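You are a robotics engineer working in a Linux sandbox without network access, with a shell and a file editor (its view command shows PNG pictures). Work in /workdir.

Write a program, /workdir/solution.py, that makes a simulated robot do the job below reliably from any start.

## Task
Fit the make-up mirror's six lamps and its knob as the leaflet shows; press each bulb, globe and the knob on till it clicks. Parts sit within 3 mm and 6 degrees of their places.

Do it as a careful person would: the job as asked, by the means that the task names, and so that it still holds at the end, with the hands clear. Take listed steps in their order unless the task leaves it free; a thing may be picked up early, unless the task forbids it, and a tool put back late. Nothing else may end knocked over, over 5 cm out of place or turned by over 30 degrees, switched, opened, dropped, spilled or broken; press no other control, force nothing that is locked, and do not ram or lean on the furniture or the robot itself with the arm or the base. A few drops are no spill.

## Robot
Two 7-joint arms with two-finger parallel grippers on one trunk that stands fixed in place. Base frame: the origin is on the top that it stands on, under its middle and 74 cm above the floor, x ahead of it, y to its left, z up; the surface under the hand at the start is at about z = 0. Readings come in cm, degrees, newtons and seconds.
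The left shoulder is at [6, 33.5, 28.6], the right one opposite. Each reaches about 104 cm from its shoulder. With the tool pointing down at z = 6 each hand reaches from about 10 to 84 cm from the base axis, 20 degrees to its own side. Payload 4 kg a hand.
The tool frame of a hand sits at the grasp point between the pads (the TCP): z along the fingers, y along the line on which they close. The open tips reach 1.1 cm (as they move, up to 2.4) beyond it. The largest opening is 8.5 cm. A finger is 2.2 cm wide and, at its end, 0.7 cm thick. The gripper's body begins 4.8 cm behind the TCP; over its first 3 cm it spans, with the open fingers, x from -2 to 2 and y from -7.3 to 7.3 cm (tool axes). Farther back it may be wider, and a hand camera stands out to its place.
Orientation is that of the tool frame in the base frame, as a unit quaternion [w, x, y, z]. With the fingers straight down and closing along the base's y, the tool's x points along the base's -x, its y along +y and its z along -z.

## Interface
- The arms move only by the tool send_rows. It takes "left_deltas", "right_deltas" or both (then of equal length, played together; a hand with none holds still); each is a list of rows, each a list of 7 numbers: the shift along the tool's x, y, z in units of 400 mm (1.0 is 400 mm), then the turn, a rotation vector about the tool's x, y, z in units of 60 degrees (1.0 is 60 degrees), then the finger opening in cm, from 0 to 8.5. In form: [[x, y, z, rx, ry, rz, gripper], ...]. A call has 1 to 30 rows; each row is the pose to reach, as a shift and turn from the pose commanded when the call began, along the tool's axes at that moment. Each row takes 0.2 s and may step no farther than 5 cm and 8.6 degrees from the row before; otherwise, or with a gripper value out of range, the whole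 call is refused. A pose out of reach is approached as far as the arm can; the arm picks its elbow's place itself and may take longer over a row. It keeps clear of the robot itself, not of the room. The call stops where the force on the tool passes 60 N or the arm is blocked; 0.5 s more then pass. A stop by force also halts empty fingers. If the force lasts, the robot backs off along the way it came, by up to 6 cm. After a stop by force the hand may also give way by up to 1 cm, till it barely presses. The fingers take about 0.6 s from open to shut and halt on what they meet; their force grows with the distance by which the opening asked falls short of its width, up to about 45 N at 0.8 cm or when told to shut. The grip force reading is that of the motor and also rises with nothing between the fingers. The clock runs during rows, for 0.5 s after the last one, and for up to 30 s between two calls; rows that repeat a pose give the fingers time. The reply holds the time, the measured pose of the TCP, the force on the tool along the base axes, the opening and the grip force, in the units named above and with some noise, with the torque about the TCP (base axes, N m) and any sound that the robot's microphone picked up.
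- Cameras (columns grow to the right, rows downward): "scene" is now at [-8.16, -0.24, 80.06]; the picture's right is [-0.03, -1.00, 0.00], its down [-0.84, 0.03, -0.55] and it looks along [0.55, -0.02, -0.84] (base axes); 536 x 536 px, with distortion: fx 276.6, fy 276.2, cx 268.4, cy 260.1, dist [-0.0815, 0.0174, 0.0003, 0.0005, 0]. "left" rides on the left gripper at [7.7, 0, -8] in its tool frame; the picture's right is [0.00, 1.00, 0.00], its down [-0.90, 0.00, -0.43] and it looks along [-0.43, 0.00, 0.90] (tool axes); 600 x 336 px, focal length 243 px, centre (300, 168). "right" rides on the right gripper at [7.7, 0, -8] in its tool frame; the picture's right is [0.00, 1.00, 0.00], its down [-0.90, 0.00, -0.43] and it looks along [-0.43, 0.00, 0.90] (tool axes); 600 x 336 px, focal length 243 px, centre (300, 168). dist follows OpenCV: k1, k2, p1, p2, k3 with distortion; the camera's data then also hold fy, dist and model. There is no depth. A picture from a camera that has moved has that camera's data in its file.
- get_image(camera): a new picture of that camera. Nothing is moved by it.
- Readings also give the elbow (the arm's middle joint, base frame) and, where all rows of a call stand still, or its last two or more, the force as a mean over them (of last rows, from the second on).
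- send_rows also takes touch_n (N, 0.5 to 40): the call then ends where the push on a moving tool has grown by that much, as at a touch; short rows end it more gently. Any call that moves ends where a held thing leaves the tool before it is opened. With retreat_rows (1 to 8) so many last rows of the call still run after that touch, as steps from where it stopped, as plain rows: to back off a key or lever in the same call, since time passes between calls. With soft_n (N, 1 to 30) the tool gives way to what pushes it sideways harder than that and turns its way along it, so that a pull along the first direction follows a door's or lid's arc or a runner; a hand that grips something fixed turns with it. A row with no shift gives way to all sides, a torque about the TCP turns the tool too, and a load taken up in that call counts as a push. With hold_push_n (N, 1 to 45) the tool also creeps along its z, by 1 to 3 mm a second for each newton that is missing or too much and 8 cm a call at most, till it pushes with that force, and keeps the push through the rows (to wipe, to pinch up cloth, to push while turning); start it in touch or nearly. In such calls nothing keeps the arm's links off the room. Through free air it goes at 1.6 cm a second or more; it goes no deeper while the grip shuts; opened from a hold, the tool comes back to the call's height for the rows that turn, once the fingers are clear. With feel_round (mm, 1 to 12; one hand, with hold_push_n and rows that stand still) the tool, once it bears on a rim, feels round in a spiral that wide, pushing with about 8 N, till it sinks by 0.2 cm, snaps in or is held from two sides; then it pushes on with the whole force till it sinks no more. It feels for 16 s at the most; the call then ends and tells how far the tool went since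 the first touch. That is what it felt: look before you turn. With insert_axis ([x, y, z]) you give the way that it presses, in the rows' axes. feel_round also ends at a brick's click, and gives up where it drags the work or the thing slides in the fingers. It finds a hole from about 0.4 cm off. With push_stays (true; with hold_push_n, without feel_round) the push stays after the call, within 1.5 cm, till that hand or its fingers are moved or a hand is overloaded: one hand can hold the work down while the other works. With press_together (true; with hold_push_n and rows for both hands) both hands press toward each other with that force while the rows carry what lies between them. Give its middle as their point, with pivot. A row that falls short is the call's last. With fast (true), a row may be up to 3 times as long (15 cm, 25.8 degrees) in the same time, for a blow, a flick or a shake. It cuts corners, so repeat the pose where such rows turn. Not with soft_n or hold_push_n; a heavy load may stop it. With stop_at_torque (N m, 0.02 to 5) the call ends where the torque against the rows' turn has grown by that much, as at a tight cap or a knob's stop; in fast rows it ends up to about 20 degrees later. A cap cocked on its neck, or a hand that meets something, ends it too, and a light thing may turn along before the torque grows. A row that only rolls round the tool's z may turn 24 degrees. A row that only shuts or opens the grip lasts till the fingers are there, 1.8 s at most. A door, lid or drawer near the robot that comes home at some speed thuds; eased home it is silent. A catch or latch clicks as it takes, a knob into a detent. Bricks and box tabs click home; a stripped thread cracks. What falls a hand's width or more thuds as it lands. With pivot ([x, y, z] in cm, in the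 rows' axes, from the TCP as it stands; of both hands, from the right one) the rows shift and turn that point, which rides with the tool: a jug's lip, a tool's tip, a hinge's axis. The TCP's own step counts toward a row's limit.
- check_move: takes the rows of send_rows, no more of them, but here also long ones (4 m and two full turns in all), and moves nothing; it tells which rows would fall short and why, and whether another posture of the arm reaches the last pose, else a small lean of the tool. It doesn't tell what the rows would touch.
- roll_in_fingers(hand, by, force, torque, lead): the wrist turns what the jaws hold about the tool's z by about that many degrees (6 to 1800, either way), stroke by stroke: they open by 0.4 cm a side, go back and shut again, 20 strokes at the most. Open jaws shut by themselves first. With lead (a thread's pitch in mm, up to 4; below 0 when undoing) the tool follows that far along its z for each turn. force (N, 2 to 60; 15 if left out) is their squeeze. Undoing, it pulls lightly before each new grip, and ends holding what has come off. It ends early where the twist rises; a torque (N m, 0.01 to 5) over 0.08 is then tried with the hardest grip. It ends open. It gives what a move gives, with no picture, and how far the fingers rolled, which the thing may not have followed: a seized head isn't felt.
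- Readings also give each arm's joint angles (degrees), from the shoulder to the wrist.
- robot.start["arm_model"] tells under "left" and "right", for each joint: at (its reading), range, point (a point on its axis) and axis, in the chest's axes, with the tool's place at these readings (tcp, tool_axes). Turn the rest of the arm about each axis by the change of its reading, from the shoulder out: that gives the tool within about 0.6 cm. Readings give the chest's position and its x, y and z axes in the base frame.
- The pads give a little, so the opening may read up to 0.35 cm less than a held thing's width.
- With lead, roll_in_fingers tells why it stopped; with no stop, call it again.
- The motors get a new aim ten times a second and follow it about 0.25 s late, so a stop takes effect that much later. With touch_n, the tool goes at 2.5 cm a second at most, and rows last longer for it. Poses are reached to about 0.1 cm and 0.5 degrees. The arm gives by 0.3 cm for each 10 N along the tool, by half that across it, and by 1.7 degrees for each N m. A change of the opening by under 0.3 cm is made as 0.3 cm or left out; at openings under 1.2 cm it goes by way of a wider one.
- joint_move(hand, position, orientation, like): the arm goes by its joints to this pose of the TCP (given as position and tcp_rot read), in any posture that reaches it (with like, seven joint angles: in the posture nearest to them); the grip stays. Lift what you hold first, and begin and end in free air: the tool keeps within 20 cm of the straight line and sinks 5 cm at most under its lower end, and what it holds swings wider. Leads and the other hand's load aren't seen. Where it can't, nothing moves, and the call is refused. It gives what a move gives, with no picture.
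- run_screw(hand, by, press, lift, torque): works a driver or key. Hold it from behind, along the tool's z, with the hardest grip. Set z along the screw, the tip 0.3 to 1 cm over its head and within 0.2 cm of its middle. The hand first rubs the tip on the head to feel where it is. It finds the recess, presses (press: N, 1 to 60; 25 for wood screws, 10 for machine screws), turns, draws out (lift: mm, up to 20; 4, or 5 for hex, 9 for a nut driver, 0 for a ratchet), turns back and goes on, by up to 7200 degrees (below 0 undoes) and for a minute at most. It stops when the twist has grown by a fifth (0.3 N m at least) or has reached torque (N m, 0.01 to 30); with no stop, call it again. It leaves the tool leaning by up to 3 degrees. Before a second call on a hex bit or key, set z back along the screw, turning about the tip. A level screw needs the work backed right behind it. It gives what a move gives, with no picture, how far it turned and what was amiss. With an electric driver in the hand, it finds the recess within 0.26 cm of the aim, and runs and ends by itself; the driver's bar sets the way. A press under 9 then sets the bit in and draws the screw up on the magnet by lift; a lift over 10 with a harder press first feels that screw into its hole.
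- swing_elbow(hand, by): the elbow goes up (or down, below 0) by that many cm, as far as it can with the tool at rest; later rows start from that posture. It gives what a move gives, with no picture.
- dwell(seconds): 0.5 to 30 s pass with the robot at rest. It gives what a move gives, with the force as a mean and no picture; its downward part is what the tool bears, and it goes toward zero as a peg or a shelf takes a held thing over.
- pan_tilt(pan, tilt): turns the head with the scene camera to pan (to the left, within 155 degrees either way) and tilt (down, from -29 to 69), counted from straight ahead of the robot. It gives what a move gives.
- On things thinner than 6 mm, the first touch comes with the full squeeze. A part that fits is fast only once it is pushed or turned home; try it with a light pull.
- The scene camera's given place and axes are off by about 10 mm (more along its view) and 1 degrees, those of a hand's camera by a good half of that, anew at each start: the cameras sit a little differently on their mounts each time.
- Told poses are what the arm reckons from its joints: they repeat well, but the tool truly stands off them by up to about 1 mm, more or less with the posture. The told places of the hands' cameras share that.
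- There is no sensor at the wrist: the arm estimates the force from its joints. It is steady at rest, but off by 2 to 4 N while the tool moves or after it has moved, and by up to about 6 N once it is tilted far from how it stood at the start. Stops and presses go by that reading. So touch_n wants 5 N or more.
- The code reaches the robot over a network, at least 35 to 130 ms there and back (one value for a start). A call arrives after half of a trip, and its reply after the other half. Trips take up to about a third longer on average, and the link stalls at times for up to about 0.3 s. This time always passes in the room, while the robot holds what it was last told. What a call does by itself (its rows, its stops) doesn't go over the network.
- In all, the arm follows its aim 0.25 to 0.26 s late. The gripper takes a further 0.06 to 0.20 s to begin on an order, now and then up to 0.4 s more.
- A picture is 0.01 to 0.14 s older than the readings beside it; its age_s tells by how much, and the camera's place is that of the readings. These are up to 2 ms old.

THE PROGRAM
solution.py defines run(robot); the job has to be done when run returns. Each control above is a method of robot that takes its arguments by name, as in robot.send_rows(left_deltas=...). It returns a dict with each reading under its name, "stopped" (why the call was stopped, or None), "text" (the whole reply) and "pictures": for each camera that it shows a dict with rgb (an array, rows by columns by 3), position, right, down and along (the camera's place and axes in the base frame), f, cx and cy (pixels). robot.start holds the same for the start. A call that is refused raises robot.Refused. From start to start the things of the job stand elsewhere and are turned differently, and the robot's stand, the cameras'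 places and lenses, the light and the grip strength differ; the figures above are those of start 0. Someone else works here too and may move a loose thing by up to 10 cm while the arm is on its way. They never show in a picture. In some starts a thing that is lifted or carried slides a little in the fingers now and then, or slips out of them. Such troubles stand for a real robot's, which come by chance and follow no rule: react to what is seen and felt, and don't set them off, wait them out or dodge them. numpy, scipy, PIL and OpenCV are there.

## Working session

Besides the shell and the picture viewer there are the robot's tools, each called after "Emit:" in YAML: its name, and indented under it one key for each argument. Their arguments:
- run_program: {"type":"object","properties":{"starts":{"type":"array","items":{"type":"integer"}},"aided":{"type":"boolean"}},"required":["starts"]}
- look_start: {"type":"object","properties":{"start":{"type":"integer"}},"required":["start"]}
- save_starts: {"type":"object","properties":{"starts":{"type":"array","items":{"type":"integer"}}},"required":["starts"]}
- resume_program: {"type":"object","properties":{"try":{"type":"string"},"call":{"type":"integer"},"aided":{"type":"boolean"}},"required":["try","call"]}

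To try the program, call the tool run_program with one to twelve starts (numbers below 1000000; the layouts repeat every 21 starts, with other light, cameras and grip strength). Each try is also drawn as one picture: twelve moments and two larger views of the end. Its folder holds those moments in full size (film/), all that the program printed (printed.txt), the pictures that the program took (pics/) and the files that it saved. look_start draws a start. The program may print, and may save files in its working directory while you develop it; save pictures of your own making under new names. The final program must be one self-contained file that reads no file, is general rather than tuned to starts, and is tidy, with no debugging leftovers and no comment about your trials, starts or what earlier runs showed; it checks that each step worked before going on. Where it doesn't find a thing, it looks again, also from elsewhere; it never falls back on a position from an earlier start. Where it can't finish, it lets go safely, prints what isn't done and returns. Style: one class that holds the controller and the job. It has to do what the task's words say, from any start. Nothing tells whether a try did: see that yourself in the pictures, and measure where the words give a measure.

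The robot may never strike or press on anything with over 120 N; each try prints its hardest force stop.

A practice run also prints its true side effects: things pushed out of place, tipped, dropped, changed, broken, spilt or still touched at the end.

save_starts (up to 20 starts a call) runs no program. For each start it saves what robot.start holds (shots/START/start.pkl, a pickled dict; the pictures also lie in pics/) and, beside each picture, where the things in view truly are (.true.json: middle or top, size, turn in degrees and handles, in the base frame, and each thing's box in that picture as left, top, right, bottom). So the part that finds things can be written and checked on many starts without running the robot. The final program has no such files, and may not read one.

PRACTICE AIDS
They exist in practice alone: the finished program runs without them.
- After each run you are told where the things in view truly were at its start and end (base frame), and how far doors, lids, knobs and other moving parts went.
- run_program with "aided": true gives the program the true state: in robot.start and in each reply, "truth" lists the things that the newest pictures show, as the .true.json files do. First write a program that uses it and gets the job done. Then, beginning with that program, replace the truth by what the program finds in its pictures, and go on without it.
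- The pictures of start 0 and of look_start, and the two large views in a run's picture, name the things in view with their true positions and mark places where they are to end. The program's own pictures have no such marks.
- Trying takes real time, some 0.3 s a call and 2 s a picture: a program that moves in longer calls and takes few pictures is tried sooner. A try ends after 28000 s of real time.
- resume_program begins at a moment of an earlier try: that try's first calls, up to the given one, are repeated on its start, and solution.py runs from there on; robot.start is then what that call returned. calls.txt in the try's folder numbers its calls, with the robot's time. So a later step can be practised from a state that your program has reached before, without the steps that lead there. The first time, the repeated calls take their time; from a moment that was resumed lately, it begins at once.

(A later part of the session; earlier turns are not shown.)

Emit:
run_program:
  starts: [126,135,136,137,138,139,140,141,143,144,145,146]

```text
start 126: the program ran to its end; ended at 1020 s after 630 calls; force stops 0; side effects: none; picture: runs/029_start126/film.png
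truly, at the start (base frame, cm): lamp collar middle [36.4, -37.9, 1.0], turned 93.0 degrees; lamp collar middle [43.9, -37.5, 1.0], turned 93.0 degrees; lamp collar middle [51.4, -37.1, 1.0], turned 93.0 degrees; lamp collar middle [36.5, 25.5, 1.0], turned 90.0 degrees; lamp collar middle [45.4, 41.3, 0.5], turned -136.0 degrees; lamp collar middle [51.5, 25.5, 1.0], turned 90.0 degrees; plug-in bulb middle [36.1, -31.7, 2.6], turned -177.0 degrees; opal globe middle [36.8, -45.3, 3.2], turned 93.0 degrees; plug-in bulb middle [43.6, -31.3, 2.6], turned -177.0 degrees; opal globe middle [44.3, -44.9, 3.2], turned 93.0 degrees; plug-in bulb middle [51.1, -30.9, 2.6], turned -177.0 degrees; opal globe middle [51.8, -44.5, 3.2], turned 93.0 degrees; plug-in bulb middle [29.1, 27.0, 0.8], turned 75.0 degrees; opal globe middle [37.2, 42.5, 2.7], turned -60.0 degrees; plug-in bulb middle [56.7, 18.5, 1.3], turned -172.0 degrees; opal globe middle [44.6, 26.5, 3.2], turned -81.0 degrees
truly, at the end (base frame, cm): lamp collar middle [38.0, -19.7, 3.7], turned 138.0 degrees; lamp collar middle [47.0, -19.7, 3.7], turned 122.0 degrees; lamp collar middle [56.0, -19.6, 3.7], turned 122.0 degrees; lamp collar middle [37.9, 7.8, 3.7], turned 45.0 degrees; lamp collar middle [47.0, 7.6, 3.7], turned 165.0 degrees; lamp collar middle [56.1, 7.7, 3.7], turned 60.0 degrees; opal globe middle [38.0, -19.7, 6.9], turned 152.0 degrees; opal globe middle [47.0, -19.7, 6.9], turned 137.0 degrees; opal globe middle [56.0, -19.7, 6.9], turned 137.0 degrees; opal globe middle [38.0, 7.7, 6.9], turned -120.0 degrees; opal globe middle [47.0, 7.7, 6.9], turned -115.0 degrees; opal globe middle [56.0, 7.7, 6.9], turned -163.0 degrees; dimmer knob middle [58.6, -6.0, 4.1], turned 45.0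 degrees; teal tray middle [46.8, -38.4, 0.8], turned 93.0 degrees; purple tray middle [47.0, 26.5, 0.8], turned 90.0 degrees
all six lamps and the knob are fitted
t 1020.2 calls 630 clicks 13

start 135: the program ran to its end; ended at 911 s after 581 calls; force stops 0; side effects: none; picture: runs/029_start135/film.png
truly, at the start (base frame, cm): lamp collar middle [37.7, -37.5, 1.0], turned 88.0 degrees; lamp collar middle [45.2, -37.8, 1.0], turned 88.0 degrees; lamp collar middle [52.7, -38.2, 1.0], turned 88.0 degrees; lamp collar middle [44.0, 25.8, 1.0], turned 165.0 degrees; lamp collar middle [55.8, 41.3, 0.5], turned -7.0 degrees; lamp collar middle [51.5, 25.5, 1.0], turned 90.0 degrees; plug-in bulb middle [38.0, -31.3, 2.6], turned 178.0 degrees; opal globe middle [37.4, -44.9, 3.2], turned 88.0 degrees; plug-in bulb middle [45.4, -31.7, 2.6], turned 178.0 degrees; opal globe middle [44.9, -45.2, 3.2], turned 88.0 degrees; plug-in bulb middle [52.9, -32.0, 2.6], turned 178.0 degrees; opal globe middle [52.4, -45.6, 3.2], turned 88.0 degrees; plug-in bulb middle [26.6, 24.0, 0.8], turned 167.0 degrees; opal globe middle [36.5, 32.9, 3.2], turned 90.0 degrees; plug-in bulb middle [55.3, 20.0, 1.3], turned 62.0 degrees; opal globe middle [42.6, 41.3, 2.7], turned -91.0 degrees
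truly, at the end (base frame, cm): lamp collar middle [38.0, -19.6, 3.7], turned 133.0 degrees; lamp collar middle [47.0, -19.7, 3.7], turned 118.0 degrees; lamp collar middle [56.0, -19.7, 3.7], turned 118.0 degrees; lamp collar middle [38.0, 7.7, 3.7], turned 135.0 degrees; lamp collar middle [56.1, 7.6, 3.7], turned -52.0 degrees; lamp collar middle [47.0, 7.7, 3.7], turned 60.0 degrees; opal globe middle [38.0, -19.7, 6.9], turned 134.0 degrees; opal globe middle [47.0, -19.7, 6.9], turned 132.0 degrees; opal globe middle [56.0, -19.7, 6.9], turned 131.0 degrees; opal globe middle [38.0, 7.7, 6.9], turned 60.0 degrees; opal globe middle [47.0, 7.7, 6.9], turned -136.0 degrees; opal globe middle [56.0, 7.7, 6.9], turned -77.0 degrees; dimmer knob middle [58.6, -6.0, 4.1], turned 45.0 degrees; teal tray middle [48.0, -39.0, 0.8], turned 88.0 degrees; purple tray middle [47.0, 26.5, 0.8], turned 90.0 degrees
all six lamps and the knob are fitted
t 910.9 calls 581 clicks 13

start 136: the program ran to its end; ended at 1098 s after 667 calls; force stops 0; side effects: none; picture: runs/029_start136/film.png
truly, at the start (base frame, cm): lamp collar middle [37.2, -37.5, 1.0], turned 91.0 degrees; lamp collar middle [44.7, -37.4, 1.0], turned 91.0 degrees; lamp collar middle [52.2, -37.3, 1.0], turned 91.0 degrees; lamp collar middle [36.5, 25.5, 1.0], turned 90.0 degrees; lamp collar middle [44.0, 25.5, 1.0], turned 90.0 degrees; lamp collar middle [50.2, 25.5, 1.0], turned 12.0 degrees; plug-in bulb middle [37.1, -31.3, 2.6], turned -179.0 degrees; opal globe middle [37.3, -44.9, 3.2], turned 91.0 degrees; plug-in bulb middle [44.6, -31.2, 2.6], turned -179.0 degrees; opal globe middle [44.8, -44.8, 3.2], turned 91.0 degrees; plug-in bulb middle [52.1, -31.1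, 2.6], turned -179.0 degrees; opal globe middle [52.3, -44.7, 3.2], turned 91.0 degrees; plug-in bulb middle [30.4, 23.5, 0.8], turned 146.0 degrees; opal globe middle [43.9, 41.1, 2.7], turned -120.0 degrees; plug-in bulb middle [33.8, 34.5, 1.3], turned 158.0 degrees; opal globe middle [44.0, 32.9, 3.2], turned 90.0 degrees
truly, at the end (base frame, cm): lamp collar middle [38.1, -19.7, 3.7], turned 136.0 degrees; lamp collar middle [47.0, -19.7, 3.7], turned 121.0 degrees; lamp collar middle [56.0, -19.6, 3.7], turned 121.0 degrees; lamp collar middle [37.9, 7.6, 3.7], turned 75.0 degrees; lamp collar middle [47.0, 7.7, 3.7], turned 45.0 degrees; lamp collar middle [56.0, 7.7, 3.7], turned -18.0 degrees; opal globe middle [38.0, -19.7, 6.9], turned 137.0 degrees; opal globe middle [47.0, -19.7, 6.9], turned 137.0 degrees; opal globe middle [56.0, -19.7, 6.9], turned 136.0 degrees; opal globe middle [38.0, 7.7, 6.9], turned -179.0 degrees; opal globe middle [47.0, 7.7, 6.9], turned 61.0 degrees; opal globe middle [56.0, 7.7, 6.9], turned -60.0 degrees; dimmer knob middle [58.6, -6.0, 4.1], turned -174.0 degrees; teal tray middle [47.7, -38.4, 0.8], turned 91.0 degrees; purple tray middle [47.0, 26.5, 0.8], turned 90.0 degrees
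trying again: the globe would not go in
all six lamps and the knob are fitted
t 1098.3 calls 667 clicks 13

start 137: the program ran to its end; ended at 1548 s after 952 calls; force stops 0; side effects: none; picture: runs/029_start137/film.png
truly, at the start (base frame, cm): lamp collar middle [38.0, -27.9, 1.0], turned 89.0 degrees; lamp collar middle [45.5, -28.0, 1.0], turned 89.0 degrees; lamp collar middle [53.0, -28.1, 1.0], turned 89.0 degrees; lamp collar middle [43.5, 36.2, 1.0], turned 118.0 degrees; lamp collar middle [58.8, 37.7, 1.0], turned -30.0 degrees; lamp collar middle [51.5, 35.5, 1.0], turned 90.0 degrees; plug-in bulb middle [38.1, -21.7, 2.6], turned 179.0 degrees; opal globe middle [37.9, -35.3, 3.2], turned 89.0 degrees; plug-in bulb middle [45.6, -21.8, 2.6], turned 179.0 degrees; opal globe middle [45.4, -35.4, 3.2], turned 89.0 degrees; plug-in bulb middle [53.1, -21.9, 2.6], turned 179.0 degrees; opal globe middle [52.9, -35.5, 3.2], turned 89.0 degrees; plug-in bulb middle [27.8, 32.7, 0.8], turned 149.0 degrees; opal globe middle [36.5, 42.9, 3.2], turned 90.0 degrees; plug-in bulb middle [45.9, 30.9, 1.3], turned 4.0 degrees; opal globe middle [44.0, 42.9, 3.2], turned 90.0 degrees
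truly, at the end (base frame, cm): lamp collar middle [37.9, -9.7, 3.7], turned 119.0 degrees; lamp collar middle [46.9, -9.7, 3.7], turned 108.0 degrees; lamp collar middle [56.1, -9.6, 3.7], turned 104.0 degrees; lamp collar middle [38.0, 17.6, 3.7], turned 73.0 degrees; lamp collar middle [56.1, 17.6, 3.7], turned -75.0 degrees; lamp collar middle [47.0, 17.7, 3.7], turned 60.0 degrees; opal globe middle [38.0, -9.7, 6.9], turned 124.0 degrees; opal globe middle [47.0, -9.7, 6.9], turned 135.0 degrees; opal globe middle [56.0, -9.7, 6.9], turned 134.0 degrees; opal globe middle [38.0, 17.7, 6.9], turned 45.0 degrees; opal globe middle [47.0, 17.7, 6.9], turned 59.0 degrees; opal globe middle [56.0, 17.7, 6.9], turned -145.0 degrees; dimmer knob middle [58.6, 4.0, 4.1], turned 13.0 degrees; purple tray middle [47.0, 36.5, 0.8], turned 90.0 degrees; teal tray middle [48.4, -29.0, 0.8], turned 89.0 degrees
trying again: the bulb slipped out of the left hand
trying again: the bulb is no longer under the hand
trying again: the bulb would not go in
trying again: the bulb slipped out of the left hand
all six lamps and the knob are fitted
t 1548.0 calls 952 clicks 13

start 138: the program ran to its end; ended at 918 s after 585 calls; force stops 0; side effects: none; picture: runs/029_start138/film.png
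truly, at the start (base frame, cm): lamp collar middle [36.1, -38.6, 1.0], turned 91.0 degrees; lamp collar middle [43.6, -38.5, 1.0], turned 91.0 degrees; lamp collar middle [51.1, -38.4, 1.0], turned 91.0 degrees; lamp collar middle [39.2, 41.3, 0.5], turned -10.0 degrees; lamp collar middle [58.4, 41.3, 0.5], turned 70.0 degrees; lamp collar middle [34.7, 25.4, 1.0], turned 2.0 degrees; plug-in bulb middle [36.0, -32.4, 2.6], turned -179.0 degrees; opal globe middle [36.2, -46.0, 3.2], turned 91.0 degrees; plug-in bulb middle [43.5, -32.3, 2.6], turned -179.0 degrees; opal globe middle [43.7, -45.9, 3.2], turned 91.0 degrees; plug-in bulb middle [51.0, -32.2, 2.6], turned -179.0 degrees; opal globe middle [51.2, -45.8, 3.2], turned 91.0 degrees; plug-in bulb middle [36.5, 19.3, 2.6], turned -180.0 degrees; opal globe middle [36.5, 32.9, 3.2], turned 90.0 degrees; plug-in bulb middle [55.2, 17.1, 1.3], turned -83.0 degrees; opal globe middle [44.6, 27.9, 3.2], turned -16.0 degrees
truly, at the end (base frame, cm): lamp collar middle [38.0, -19.6, 3.7], turned 135.0 degrees; lamp collar middle [47.1, -19.7, 3.7], turned 121.0 degrees; lamp collar middle [56.1, -19.7, 3.7], turned 105.0 degrees; lamp collar middle [47.1, 7.7, 3.7], turned -56.0 degrees; lamp collar middle [56.0, 7.7, 3.7], turned 24.0 degrees; lamp collar middle [38.0, 7.7, 3.7], turned -44.0 degrees; opal globe middle [38.0, -19.7, 6.9], turned 150.0 degrees; opal globe middle [47.0, -19.7, 6.9], turned 136.0 degrees; opal globe middle [56.0, -19.7, 6.9], turned 135.0 degrees; opal globe middle [38.0, 7.7, 6.9], turned 44.0 degrees; opal globe middle [47.0, 7.7, 6.9], turned -45.0 degrees; opal globe middle [56.0, 7.7, 6.9], turned 155.0 degrees; dimmer knob middle [58.6, -6.0, 4.1], turned 131.0 degrees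; teal tray middle [46.5, -39.5, 0.8], turned 91.0 degrees; purple tray middle [47.0, 26.5, 0.8], turned 90.0 degrees
all six lamps and the knob are fitted
t 917.5 calls 585 clicks 13

start 139: the program ran to its end; ended at 1863 s after 1142 calls; force stops 0; side effects: none; picture: runs/029_start139/film.png
truly, at the start (base frame, cm): lamp collar middle [36.5, -27.5, 1.0], turned 90.0 degrees; lamp collar middle [44.0, -27.5, 1.0], turned 90.0 degrees; lamp collar middle [51.5, -27.5, 1.0], turned 90.0 degrees; lamp collar middle [36.5, 35.5, 1.0], turned 90.0 degrees; lamp collar middle [44.0, 35.5, 1.0], turned 90.0 degrees; lamp collar middle [53.1, 33.5, 1.0], turned 99.0 degrees; plug-in bulb middle [36.5, -21.3, 2.6], turned 180.0 degrees; opal globe middle [36.5, -34.9, 3.2], turned 90.0 degrees; plug-in bulb middle [44.0, -21.3, 2.6], turned 180.0 degrees; opal globe middle [44.0, -34.9, 3.2], turned 90.0 degrees; plug-in bulb middle [51.5, -21.3, 2.6], turned 180.0 degrees; opal globe middle [51.5, -34.9, 3.2], turned 90.0 degrees; plug-in bulb middle [26.6, 34.1, 0.8], turned 154.0 degrees; opal globe middle [36.5, 42.9, 3.2], turned 90.0 degrees; plug-in bulb middle [58.3, 31.2, 1.3], turned 120.0 degrees; opal globe middle [58.2, 43.6, 3.2], turned -11.0 degrees
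truly, at the end (base frame, cm): lamp collar middle [38.1, -9.7, 3.7], turned 120.0 degrees; lamp collar middle [47.0, -9.7, 3.7], turned 105.0 degrees; lamp collar middle [56.0, -9.7, 3.7], turned 105.0 degrees; lamp collar middle [38.0, 17.7, 3.7], turned 75.0 degrees; lamp collar middle [47.0, 17.6, 3.7], turned 60.0 degrees; lamp collar middle [56.0, 17.7, 3.7], turned 69.0 degrees; opal globe middle [38.0, -9.7, 6.9], turned 123.0 degrees; opal globe middle [47.0, -9.7, 6.9], turned 106.0 degrees; opal globe middle [56.0, -9.7, 6.9], turned 106.0 degrees; opal globe middle [38.0, 17.7, 6.9], turned 30.0 degrees; opal globe middle [56.0, 17.7, 6.9], turned -56.0 degrees; opal globe middle [47.0, 17.7, 6.9], turned 12.0 degrees; dimmer knob middle [58.6, 4.0, 4.1], turned 34.0 degrees; purple tray middle [47.0, 36.5, 0.8], turned 90.0 degrees; teal tray middle [47.1, -28.3, 0.8], turned 90.0 degrees
trying again: the bulb would not go in
trying again: the bulb would not go in
trying again: the fingers did not close properly on the bulb
trying again: the fingers did not close properly on the bulb
all six lamps and the knob are fitted
t 1862.8 calls 1142 clicks 13

start 140: the program ran to its end; ended at 1025 s after 648 calls; force stops 0; side effects: none; picture: runs/029_start140/film.png
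truly, at the start (base frame, cm): lamp collar middle [36.5, -37.5, 1.0], turned 90.0 degrees; lamp collar middle [44.0, -37.5, 1.0], turned 90.0 degrees; lamp collar middle [51.5, -37.5, 1.0], turned 90.0 degrees; lamp collar middle [36.5, 25.5, 1.0], turned 90.0 degrees; lamp collar middle [49.4, 40.9, 0.5], turned 100.0 degrees; lamp collar middle [46.5, 23.0, 1.0], turned -165.0 degrees; plug-in bulb middle [36.5, -31.3, 2.6], turned -180.0 degrees; opal globe middle [36.5, -44.9, 3.2], turned 90.0 degrees; plug-in bulb middle [44.0, -31.3, 2.6], turned 180.0 degrees; opal globe middle [44.0, -44.9, 3.2], turned 90.0 degrees; plug-in bulb middle [51.5, -31.3, 2.6], turned -180.0 degrees; opal globe middle [51.5, -44.9, 3.2], turned 90.0 degrees; plug-in bulb middle [26.7, 26.9, 0.8], turned -30.0 degrees; opal globe middle [40.0, 40.7, 2.7], turned 16.0 degrees; plug-in bulb middle [34.3, 34.7, 1.3], turned 3.0 degrees; opal globe middle [44.0, 32.9, 3.2], turned 90.0 degrees
truly, at the end (base frame, cm): lamp collar middle [38.0, -19.6, 3.7], turned 120.0 degrees; lamp collar middle [46.9, -19.7, 3.7], turned 105.0 degrees; lamp collar middle [56.0, -19.6, 3.7], turned 105.0 degrees; lamp collar middle [37.9, 7.7, 3.7], turned 60.0 degrees; lamp collar middle [55.9, 7.6, 3.7], turned 55.0 degrees; lamp collar middle [47.0, 7.6, 3.7], turned 165.0 degrees; opal globe middle [38.0, -19.7, 6.9], turned 135.0 degrees; opal globe middle [47.0, -19.7, 6.9], turned 135.0 degrees; opal globe middle [56.0, -19.7, 6.9], turned 135.0 degrees; opal globe middle [38.0, 7.7, 6.9], turned -43.0 degrees; opal globe middle [47.0, 7.7, 6.9], turned 45.0 degrees; opal globe middle [56.0, 7.7, 6.9], turned 135.0 degrees; dimmer knob middle [58.6, -6.0, 4.1], turned -43.0 degrees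; teal tray middle [46.9, -38.5, 0.8], turned 90.0 degrees; purple tray middle [47.0, 26.5, 0.8], turned 90.0 degrees
all six lamps and the knob are fitted
t 1025.4 calls 648 clicks 13

start 141: the program ran to its end; ended at 1441 s after 887 calls; force stops 0; side effects: none; picture: runs/029_start141/film.png
truly, at the start (base frame, cm): lamp collar middle [38.6, -27.8, 1.0], turned 88.0 degrees; lamp collar middle [46.1, -28.0, 1.0], turned 88.0 degrees; lamp collar middle [53.6, -28.2, 1.0], turned 88.0 degrees; lamp collar middle [35.2, 50.2, 0.5], turned 131.0 degrees; lamp collar middle [49.5, 33.3, 1.0], turned 98.0 degrees; lamp collar middle [57.8, 43.1, 1.0], turned 88.0 degrees; plug-in bulb middle [38.7, -21.6, 2.6], turned 178.0 degrees; opal globe middle [38.4, -35.2, 3.2], turned 88.0 degrees; plug-in bulb middle [46.2, -21.8, 2.6], turned 178.0 degrees; opal globe middle [45.9, -35.4, 3.2], turned 88.0 degrees; plug-in bulb middle [53.7, -22.0, 2.6], turned 178.0 degrees; opal globe middle [53.4, -35.6, 3.2], turned 88.0 degrees; plug-in bulb middle [33.4, 34.6, 1.3], turned 172.0 degrees; opal globe middle [36.5, 42.9, 3.2], turned 90.0 degrees; plug-in bulb middle [48.4, 27.8, 1.3], turned -111.0 degrees; opal globe middle [44.0, 42.9, 3.2], turned 90.0 degrees
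truly, at the end (base frame, cm): lamp collar middle [38.0, -9.7, 3.7], turned 119.0 degrees; lamp collar middle [46.9, -9.7, 3.7], turned 104.0 degrees; lamp collar middle [56.0, -9.7, 3.7], turned 104.0 degrees; lamp collar middle [38.0, 17.7, 3.7], turned 86.0 degrees; lamp collar middle [47.0, 17.6, 3.7], turned 68.0 degrees; lamp collar middle [56.0, 17.6, 3.7], turned 44.0 degrees; opal globe middle [38.0, -9.7, 6.9], turned 113.0 degrees; opal globe middle [47.0, -9.7, 6.9], turned 119.0 degrees; opal globe middle [56.0, -9.7, 6.9], turned 104.0 degrees; opal globe middle [38.0, 17.7, 6.9], turned 45.0 degrees; opal globe middle [47.0, 17.7, 6.9], turned 30.0 degrees; opal globe middle [56.0, 17.7, 6.9], turned -120.0 degrees; dimmer knob middle [58.6, 4.0, 4.1], turned 4.0 degrees; purple tray middle [47.0, 36.5, 0.8], turned 90.0 degrees; teal tray middle [49.0, -29.1, 0.8], turned 88.0 degrees
trying again: the bulb would not go in
all six lamps and the knob are fitted
t 1441.3 calls 887 clicks 13

start 143: the program ran to its end; ended at 955 s after 601 calls; force stops 0; side effects: none; picture: runs/029_start143/film.png
truly, at the start (base frame, cm): lamp collar middle [35.7, -38.2, 1.0], turned 89.0 degrees; lamp collar middle [43.2, -38.3, 1.0], turned 89.0 degrees; lamp collar middle [50.7, -38.3, 1.0], turned 89.0 degrees; lamp collar middle [55.0, 41.3, 0.5], turned 114.0 degrees; lamp collar middle [44.0, 25.5, 1.0], turned 90.0 degrees; lamp collar middle [50.1, 23.0, 1.0], turned 175.0 degrees; plug-in bulb middle [35.8, -32.0, 2.6], turned 179.0 degrees; opal globe middle [35.6, -45.6, 3.2], turned 89.0 degrees; plug-in bulb middle [43.3, -32.1, 2.6], turned 179.0 degrees; opal globe middle [43.1, -45.7, 3.2], turned 89.0 degrees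; plug-in bulb middle [50.8, -32.1, 2.6], turned 179.0 degrees; opal globe middle [50.6, -45.7, 3.2], turned 89.0 degrees; plug-in bulb middle [25.8, 24.3, 0.8], turned 144.0 degrees; opal globe middle [46.8, 40.9, 2.7], turned -164.0 degrees; plug-in bulb middle [60.6, 18.6, 1.3], turned -171.0 degrees; opal globe middle [36.5, 25.7, 3.2], turned -36.0 degrees
truly, at the end (base frame, cm): lamp collar middle [38.0, -19.7, 3.7], turned 136.0 degrees; lamp collar middle [47.1, -19.6, 3.7], turned 120.0 degrees; lamp collar middle [56.1, -19.6, 3.7], turned 126.0 degrees; lamp collar middle [56.1, 7.7, 3.7], turned 73.0 degrees; lamp collar middle [38.0, 7.7, 3.7], turned 61.0 degrees; lamp collar middle [47.0, 7.6, 3.7], turned 145.0 degrees; opal globe middle [38.0, -19.7, 6.9], turned 135.0 degrees; opal globe middle [47.0, -19.7, 6.9], turned 135.0 degrees; opal globe middle [56.0, -19.7, 6.9], turned 136.0 degrees; opal globe middle [47.0, 7.7, 6.9], turned 152.0 degrees; opal globe middle [38.0, 7.7, 6.9], turned -64.0 degrees; opal globe middle [56.0, 7.7, 6.9], turned 62.0 degrees; dimmer knob middle [58.6, -6.0, 4.1], turned 13.0 degrees; teal tray middle [46.1, -39.3, 0.8], turned 90.0 degrees; purple tray middle [47.0, 26.5, 0.8], turned 90.0 degrees
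all six lamps and the knob are fitted
t 955.2 calls 601 clicks 13

start 144: the program ran to its end; ended at 1271 s after 805 calls; force stops 0; side effects: none; picture: runs/029_start144/film.png
truly, at the start (base frame, cm): lamp collar middle [38.4, -37.8, 1.0], turned 90.0 degrees; lamp collar middle [45.9, -37.8, 1.0], turned 90.0 degrees; lamp collar middle [53.4, -37.7, 1.0], turned 90.0 degrees; lamp collar middle [41.8, 25.5, 1.0], turned -179.0 degrees; lamp collar middle [37.2, 40.9, 0.5], turned -79.0 degrees; lamp collar middle [51.3, 28.2, 1.0], turned -7.0 degrees; plug-in bulb middle [38.4, -31.6, 2.6], turned -180.0 degrees; opal globe middle [38.5, -45.2, 3.2], turned 90.0 degrees; plug-in bulb middle [45.9, -31.6, 2.6], turned -180.0 degrees; opal globe middle [46.0, -45.2, 3.2], turned 90.0 degrees; plug-in bulb middle [53.4, -31.5, 2.6], turned -180.0 degrees; opal globe middle [53.5, -45.1, 3.2], turned 90.0 degrees; plug-in bulb middle [29.2, 22.8, 0.8], turned 32.0 degrees; opal globe middle [36.5, 32.9, 3.2], turned 90.0 degrees; plug-in bulb middle [47.7, 18.8, 1.3], turned 74.0 degrees; opal globe middle [44.0, 32.9, 3.2], turned 90.0 degrees
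truly, at the end (base frame, cm): lamp collar middle [38.1, -19.7, 3.7], turned 135.0 degrees; lamp collar middle [46.9, -19.7, 3.7], turned 121.0 degrees; lamp collar middle [56.0, -19.6, 3.7], turned 121.0 degrees; lamp collar middle [47.0, 7.7, 3.7], turned 161.0 degrees; lamp collar middle [38.0, 7.7, 3.7], turned -139.0 degrees; lamp collar middle [56.0, 7.6, 3.7], turned -38.0 degrees; opal globe middle [38.0, -19.7, 6.9], turned 136.0 degrees; opal globe middle [47.0, -19.7, 6.9], turned 135.0 degrees; opal globe middle [56.0, -19.7, 6.9], turned 136.0 degrees; opal globe middle [38.0, 7.7, 6.9], turned 44.0 degrees; opal globe middle [47.0, 7.7, 6.9], turned 44.0 degrees; opal globe middle [56.0, 7.7, 6.9], turned -25.0 degrees; dimmer knob middle [58.6, -6.0, 4.1], turned 138.0 degrees; teal tray middle [48.8, -38.7, 0.8], turned 90.0 degrees; purple tray middle [47.0, 26.5, 0.8], turned 90.0 degrees
all six lamps and the knob are fitted
t 1271.0 calls 805 clicks 13

start 145: the program ran to its end; ended at 939 s after 605 calls; force stops 0; side effects: none; picture: runs/029_start145/film.png
truly, at the start (base frame, cm): lamp collar middle [36.5, -37.5, 1.0], turned 90.0 degrees; lamp collar middle [44.0, -37.5, 1.0], turned 90.0 degrees; lamp collar middle [51.5, -37.5, 1.0], turned 90.0 degrees; lamp collar middle [36.5, 25.5, 1.0], turned 90.0 degrees; lamp collar middle [44.0, 25.5, 1.0], turned 90.0 degrees; lamp collar middle [55.8, 41.2, 0.5], turned 168.0 degrees; plug-in bulb middle [36.5, -31.3, 2.6], turned 180.0 degrees; opal globe middle [36.5, -44.9, 3.2], turned 90.0 degrees; plug-in bulb middle [44.0, -31.3, 2.6], turned 180.0 degrees; opal globe middle [44.0, -44.9, 3.2], turned 90.0 degrees; plug-in bulb middle [51.5, -31.3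, 2.6], turned 180.0 degrees; opal globe middle [51.5, -44.9, 3.2], turned 90.0 degrees; plug-in bulb middle [23.5, 27.9, 0.8], turned 51.0 degrees; opal globe middle [36.5, 32.9, 3.2], turned 90.0 degrees; plug-in bulb middle [42.0, 22.0, 1.3], turned 118.0 degrees; opal globe middle [44.0, 32.9, 3.2], turned 90.0 degrees
truly, at the end (base frame, cm): lamp collar middle [38.0, -19.6, 3.7], turned 135.0 degrees; lamp collar middle [47.0, -19.7, 3.7], turned 120.0 degrees; lamp collar middle [56.0, -19.7, 3.7], turned 120.0 degrees; lamp collar middle [37.9, 7.7, 3.7], turned 60.0 degrees; lamp collar middle [47.0, 7.6, 3.7], turned 60.0 degrees; lamp collar middle [56.0, 7.6, 3.7], turned 124.0 degrees; opal globe middle [38.0, -19.7, 6.9], turned 150.0 degrees; opal globe middle [47.0, -19.7, 6.9], turned 135.0 degrees; opal globe middle [56.0, -19.7, 6.9], turned 135.0 degrees; opal globe middle [38.0, 7.7, 6.9], turned 46.0 degrees; opal globe middle [47.0, 7.7, 6.9], turned 45.0 degrees; opal globe middle [56.0, 7.7, 6.9], turned 104.0 degrees; dimmer knob middle [58.6, -6.0, 4.1], turned 178.0 degrees; teal tray middle [46.9, -38.5, 0.8], turned 90.0 degrees; purple tray middle [47.0, 26.5, 0.8], turned 90.0 degrees
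all six lamps and the knob are fitted
t 939.1 calls 605 clicks 13

start 146: the program ran to its end; ended at 976 s after 598 calls; force stops 0; side effects: none; picture: runs/029_start146/film.png
truly, at the start (base frame, cm): lamp collar middle [36.5, -32.5, 1.0], turned 90.0 degrees; lamp collar middle [44.0, -32.5, 1.0], turned 90.0 degrees; lamp collar middle [51.5, -32.5, 1.0], turned 90.0 degrees; lamp collar middle [43.7, 38.0, 1.0], turned -145.0 degrees; lamp collar middle [49.2, 27.2, 1.0], turned -73.0 degrees; lamp collar middle [57.8, 45.0, 0.5], turned 116.0 degrees; plug-in bulb middle [36.5, -26.3, 2.6], turned 180.0 degrees; opal globe middle [36.5, -39.9, 3.2], turned 90.0 degrees; plug-in bulb middle [44.0, -26.3, 2.6], turned 180.0 degrees; opal globe middle [44.0, -39.9, 3.2], turned 90.0 degrees; plug-in bulb middle [51.5, -26.3, 2.6], turned 180.0 degrees; opal globe middle [51.5, -39.9, 3.2], turned 90.0 degrees; plug-in bulb middle [28.2, 28.7, 0.8], turned -165.0 degrees; opal globe middle [34.8, 45.5, 2.7], turned -85.0 degrees; plug-in bulb middle [55.8, 24.1, 1.3], turned -135.0 degrees; opal globe middle [49.9, 45.9, 2.7], turned 165.0 degrees
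truly, at the end (base frame, cm): lamp collar middle [37.9, -14.6, 3.7], turned 120.0 degrees; lamp collar middle [46.9, -14.6, 3.7], turned 105.0 degrees; lamp collar middle [56.0, -14.7, 3.7], turned 120.0 degrees; lamp collar middle [38.0, 12.7, 3.7], turned 165.0 degrees; lamp collar middle [47.0, 12.6, 3.7], turned -103.0 degrees; lamp collar middle [56.0, 12.7, 3.7], turned 74.0 degrees; opal globe middle [37.9, -14.7, 6.9], turned 134.0 degrees; opal globe middle [46.9, -14.7, 6.9], turned 135.0 degrees; opal globe middle [55.9, -14.7, 6.9], turned 134.0 degrees; opal globe middle [38.0, 12.7, 6.9], turned -149.0 degrees; opal globe middle [47.0, 12.7, 6.9], turned 134.0 degrees; opal globe middle [56.0, 12.7, 6.9], turned 59.0 degrees; dimmer knob middle [58.6, -1.0, 4.1], turned -109.0 degrees; teal tray middle [46.9, -33.5, 0.8], turned 90.0 degrees; purple tray middle [47.0, 31.5, 0.8], turned 90.0 degrees
all six lamps and the knob are fitted
t 976.2 calls 598 clicks 13
```

```bash
cd /workdir && ls && ls runs | tail -15 && cat mk.sh && wc -l src/core.py && diff src/core.py src/core_v8.py && echo same
```

```text
ba.py
base.py
cal0.npy
cx.py
last.sh
lg.sh
m2.py
meas.py
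mk.sh
mk_knob.sh
mont.py
off.py
pics
runs
shots
solution.py
src
st.py
start0
v
028_start132
028_start133
028_start134
029_start126
029_start135
029_start136
029_start137
029_start138
029_start139
029_start140
029_start141
029_start143
029_start144
029_start145
029_start146
#!/bin/bash
cd /workdir
{ cat src/core.py; echo; echo "INJECT = ${1:-0}; SEED = ${2:-0}"; echo "TRACED = 'find_mirror calibrate survey sight examine_knob pick reach_down roll_bulb set_down hand_over seat_offset follow_slide line_up gauge insert touch_top press fit clear_hands make_room'.split()"; cat src/dev.py; } > solution.py
python3 -c "import ast;ast.parse(open('solution.py').read())" && echo built
1244 src/core.py
same
```

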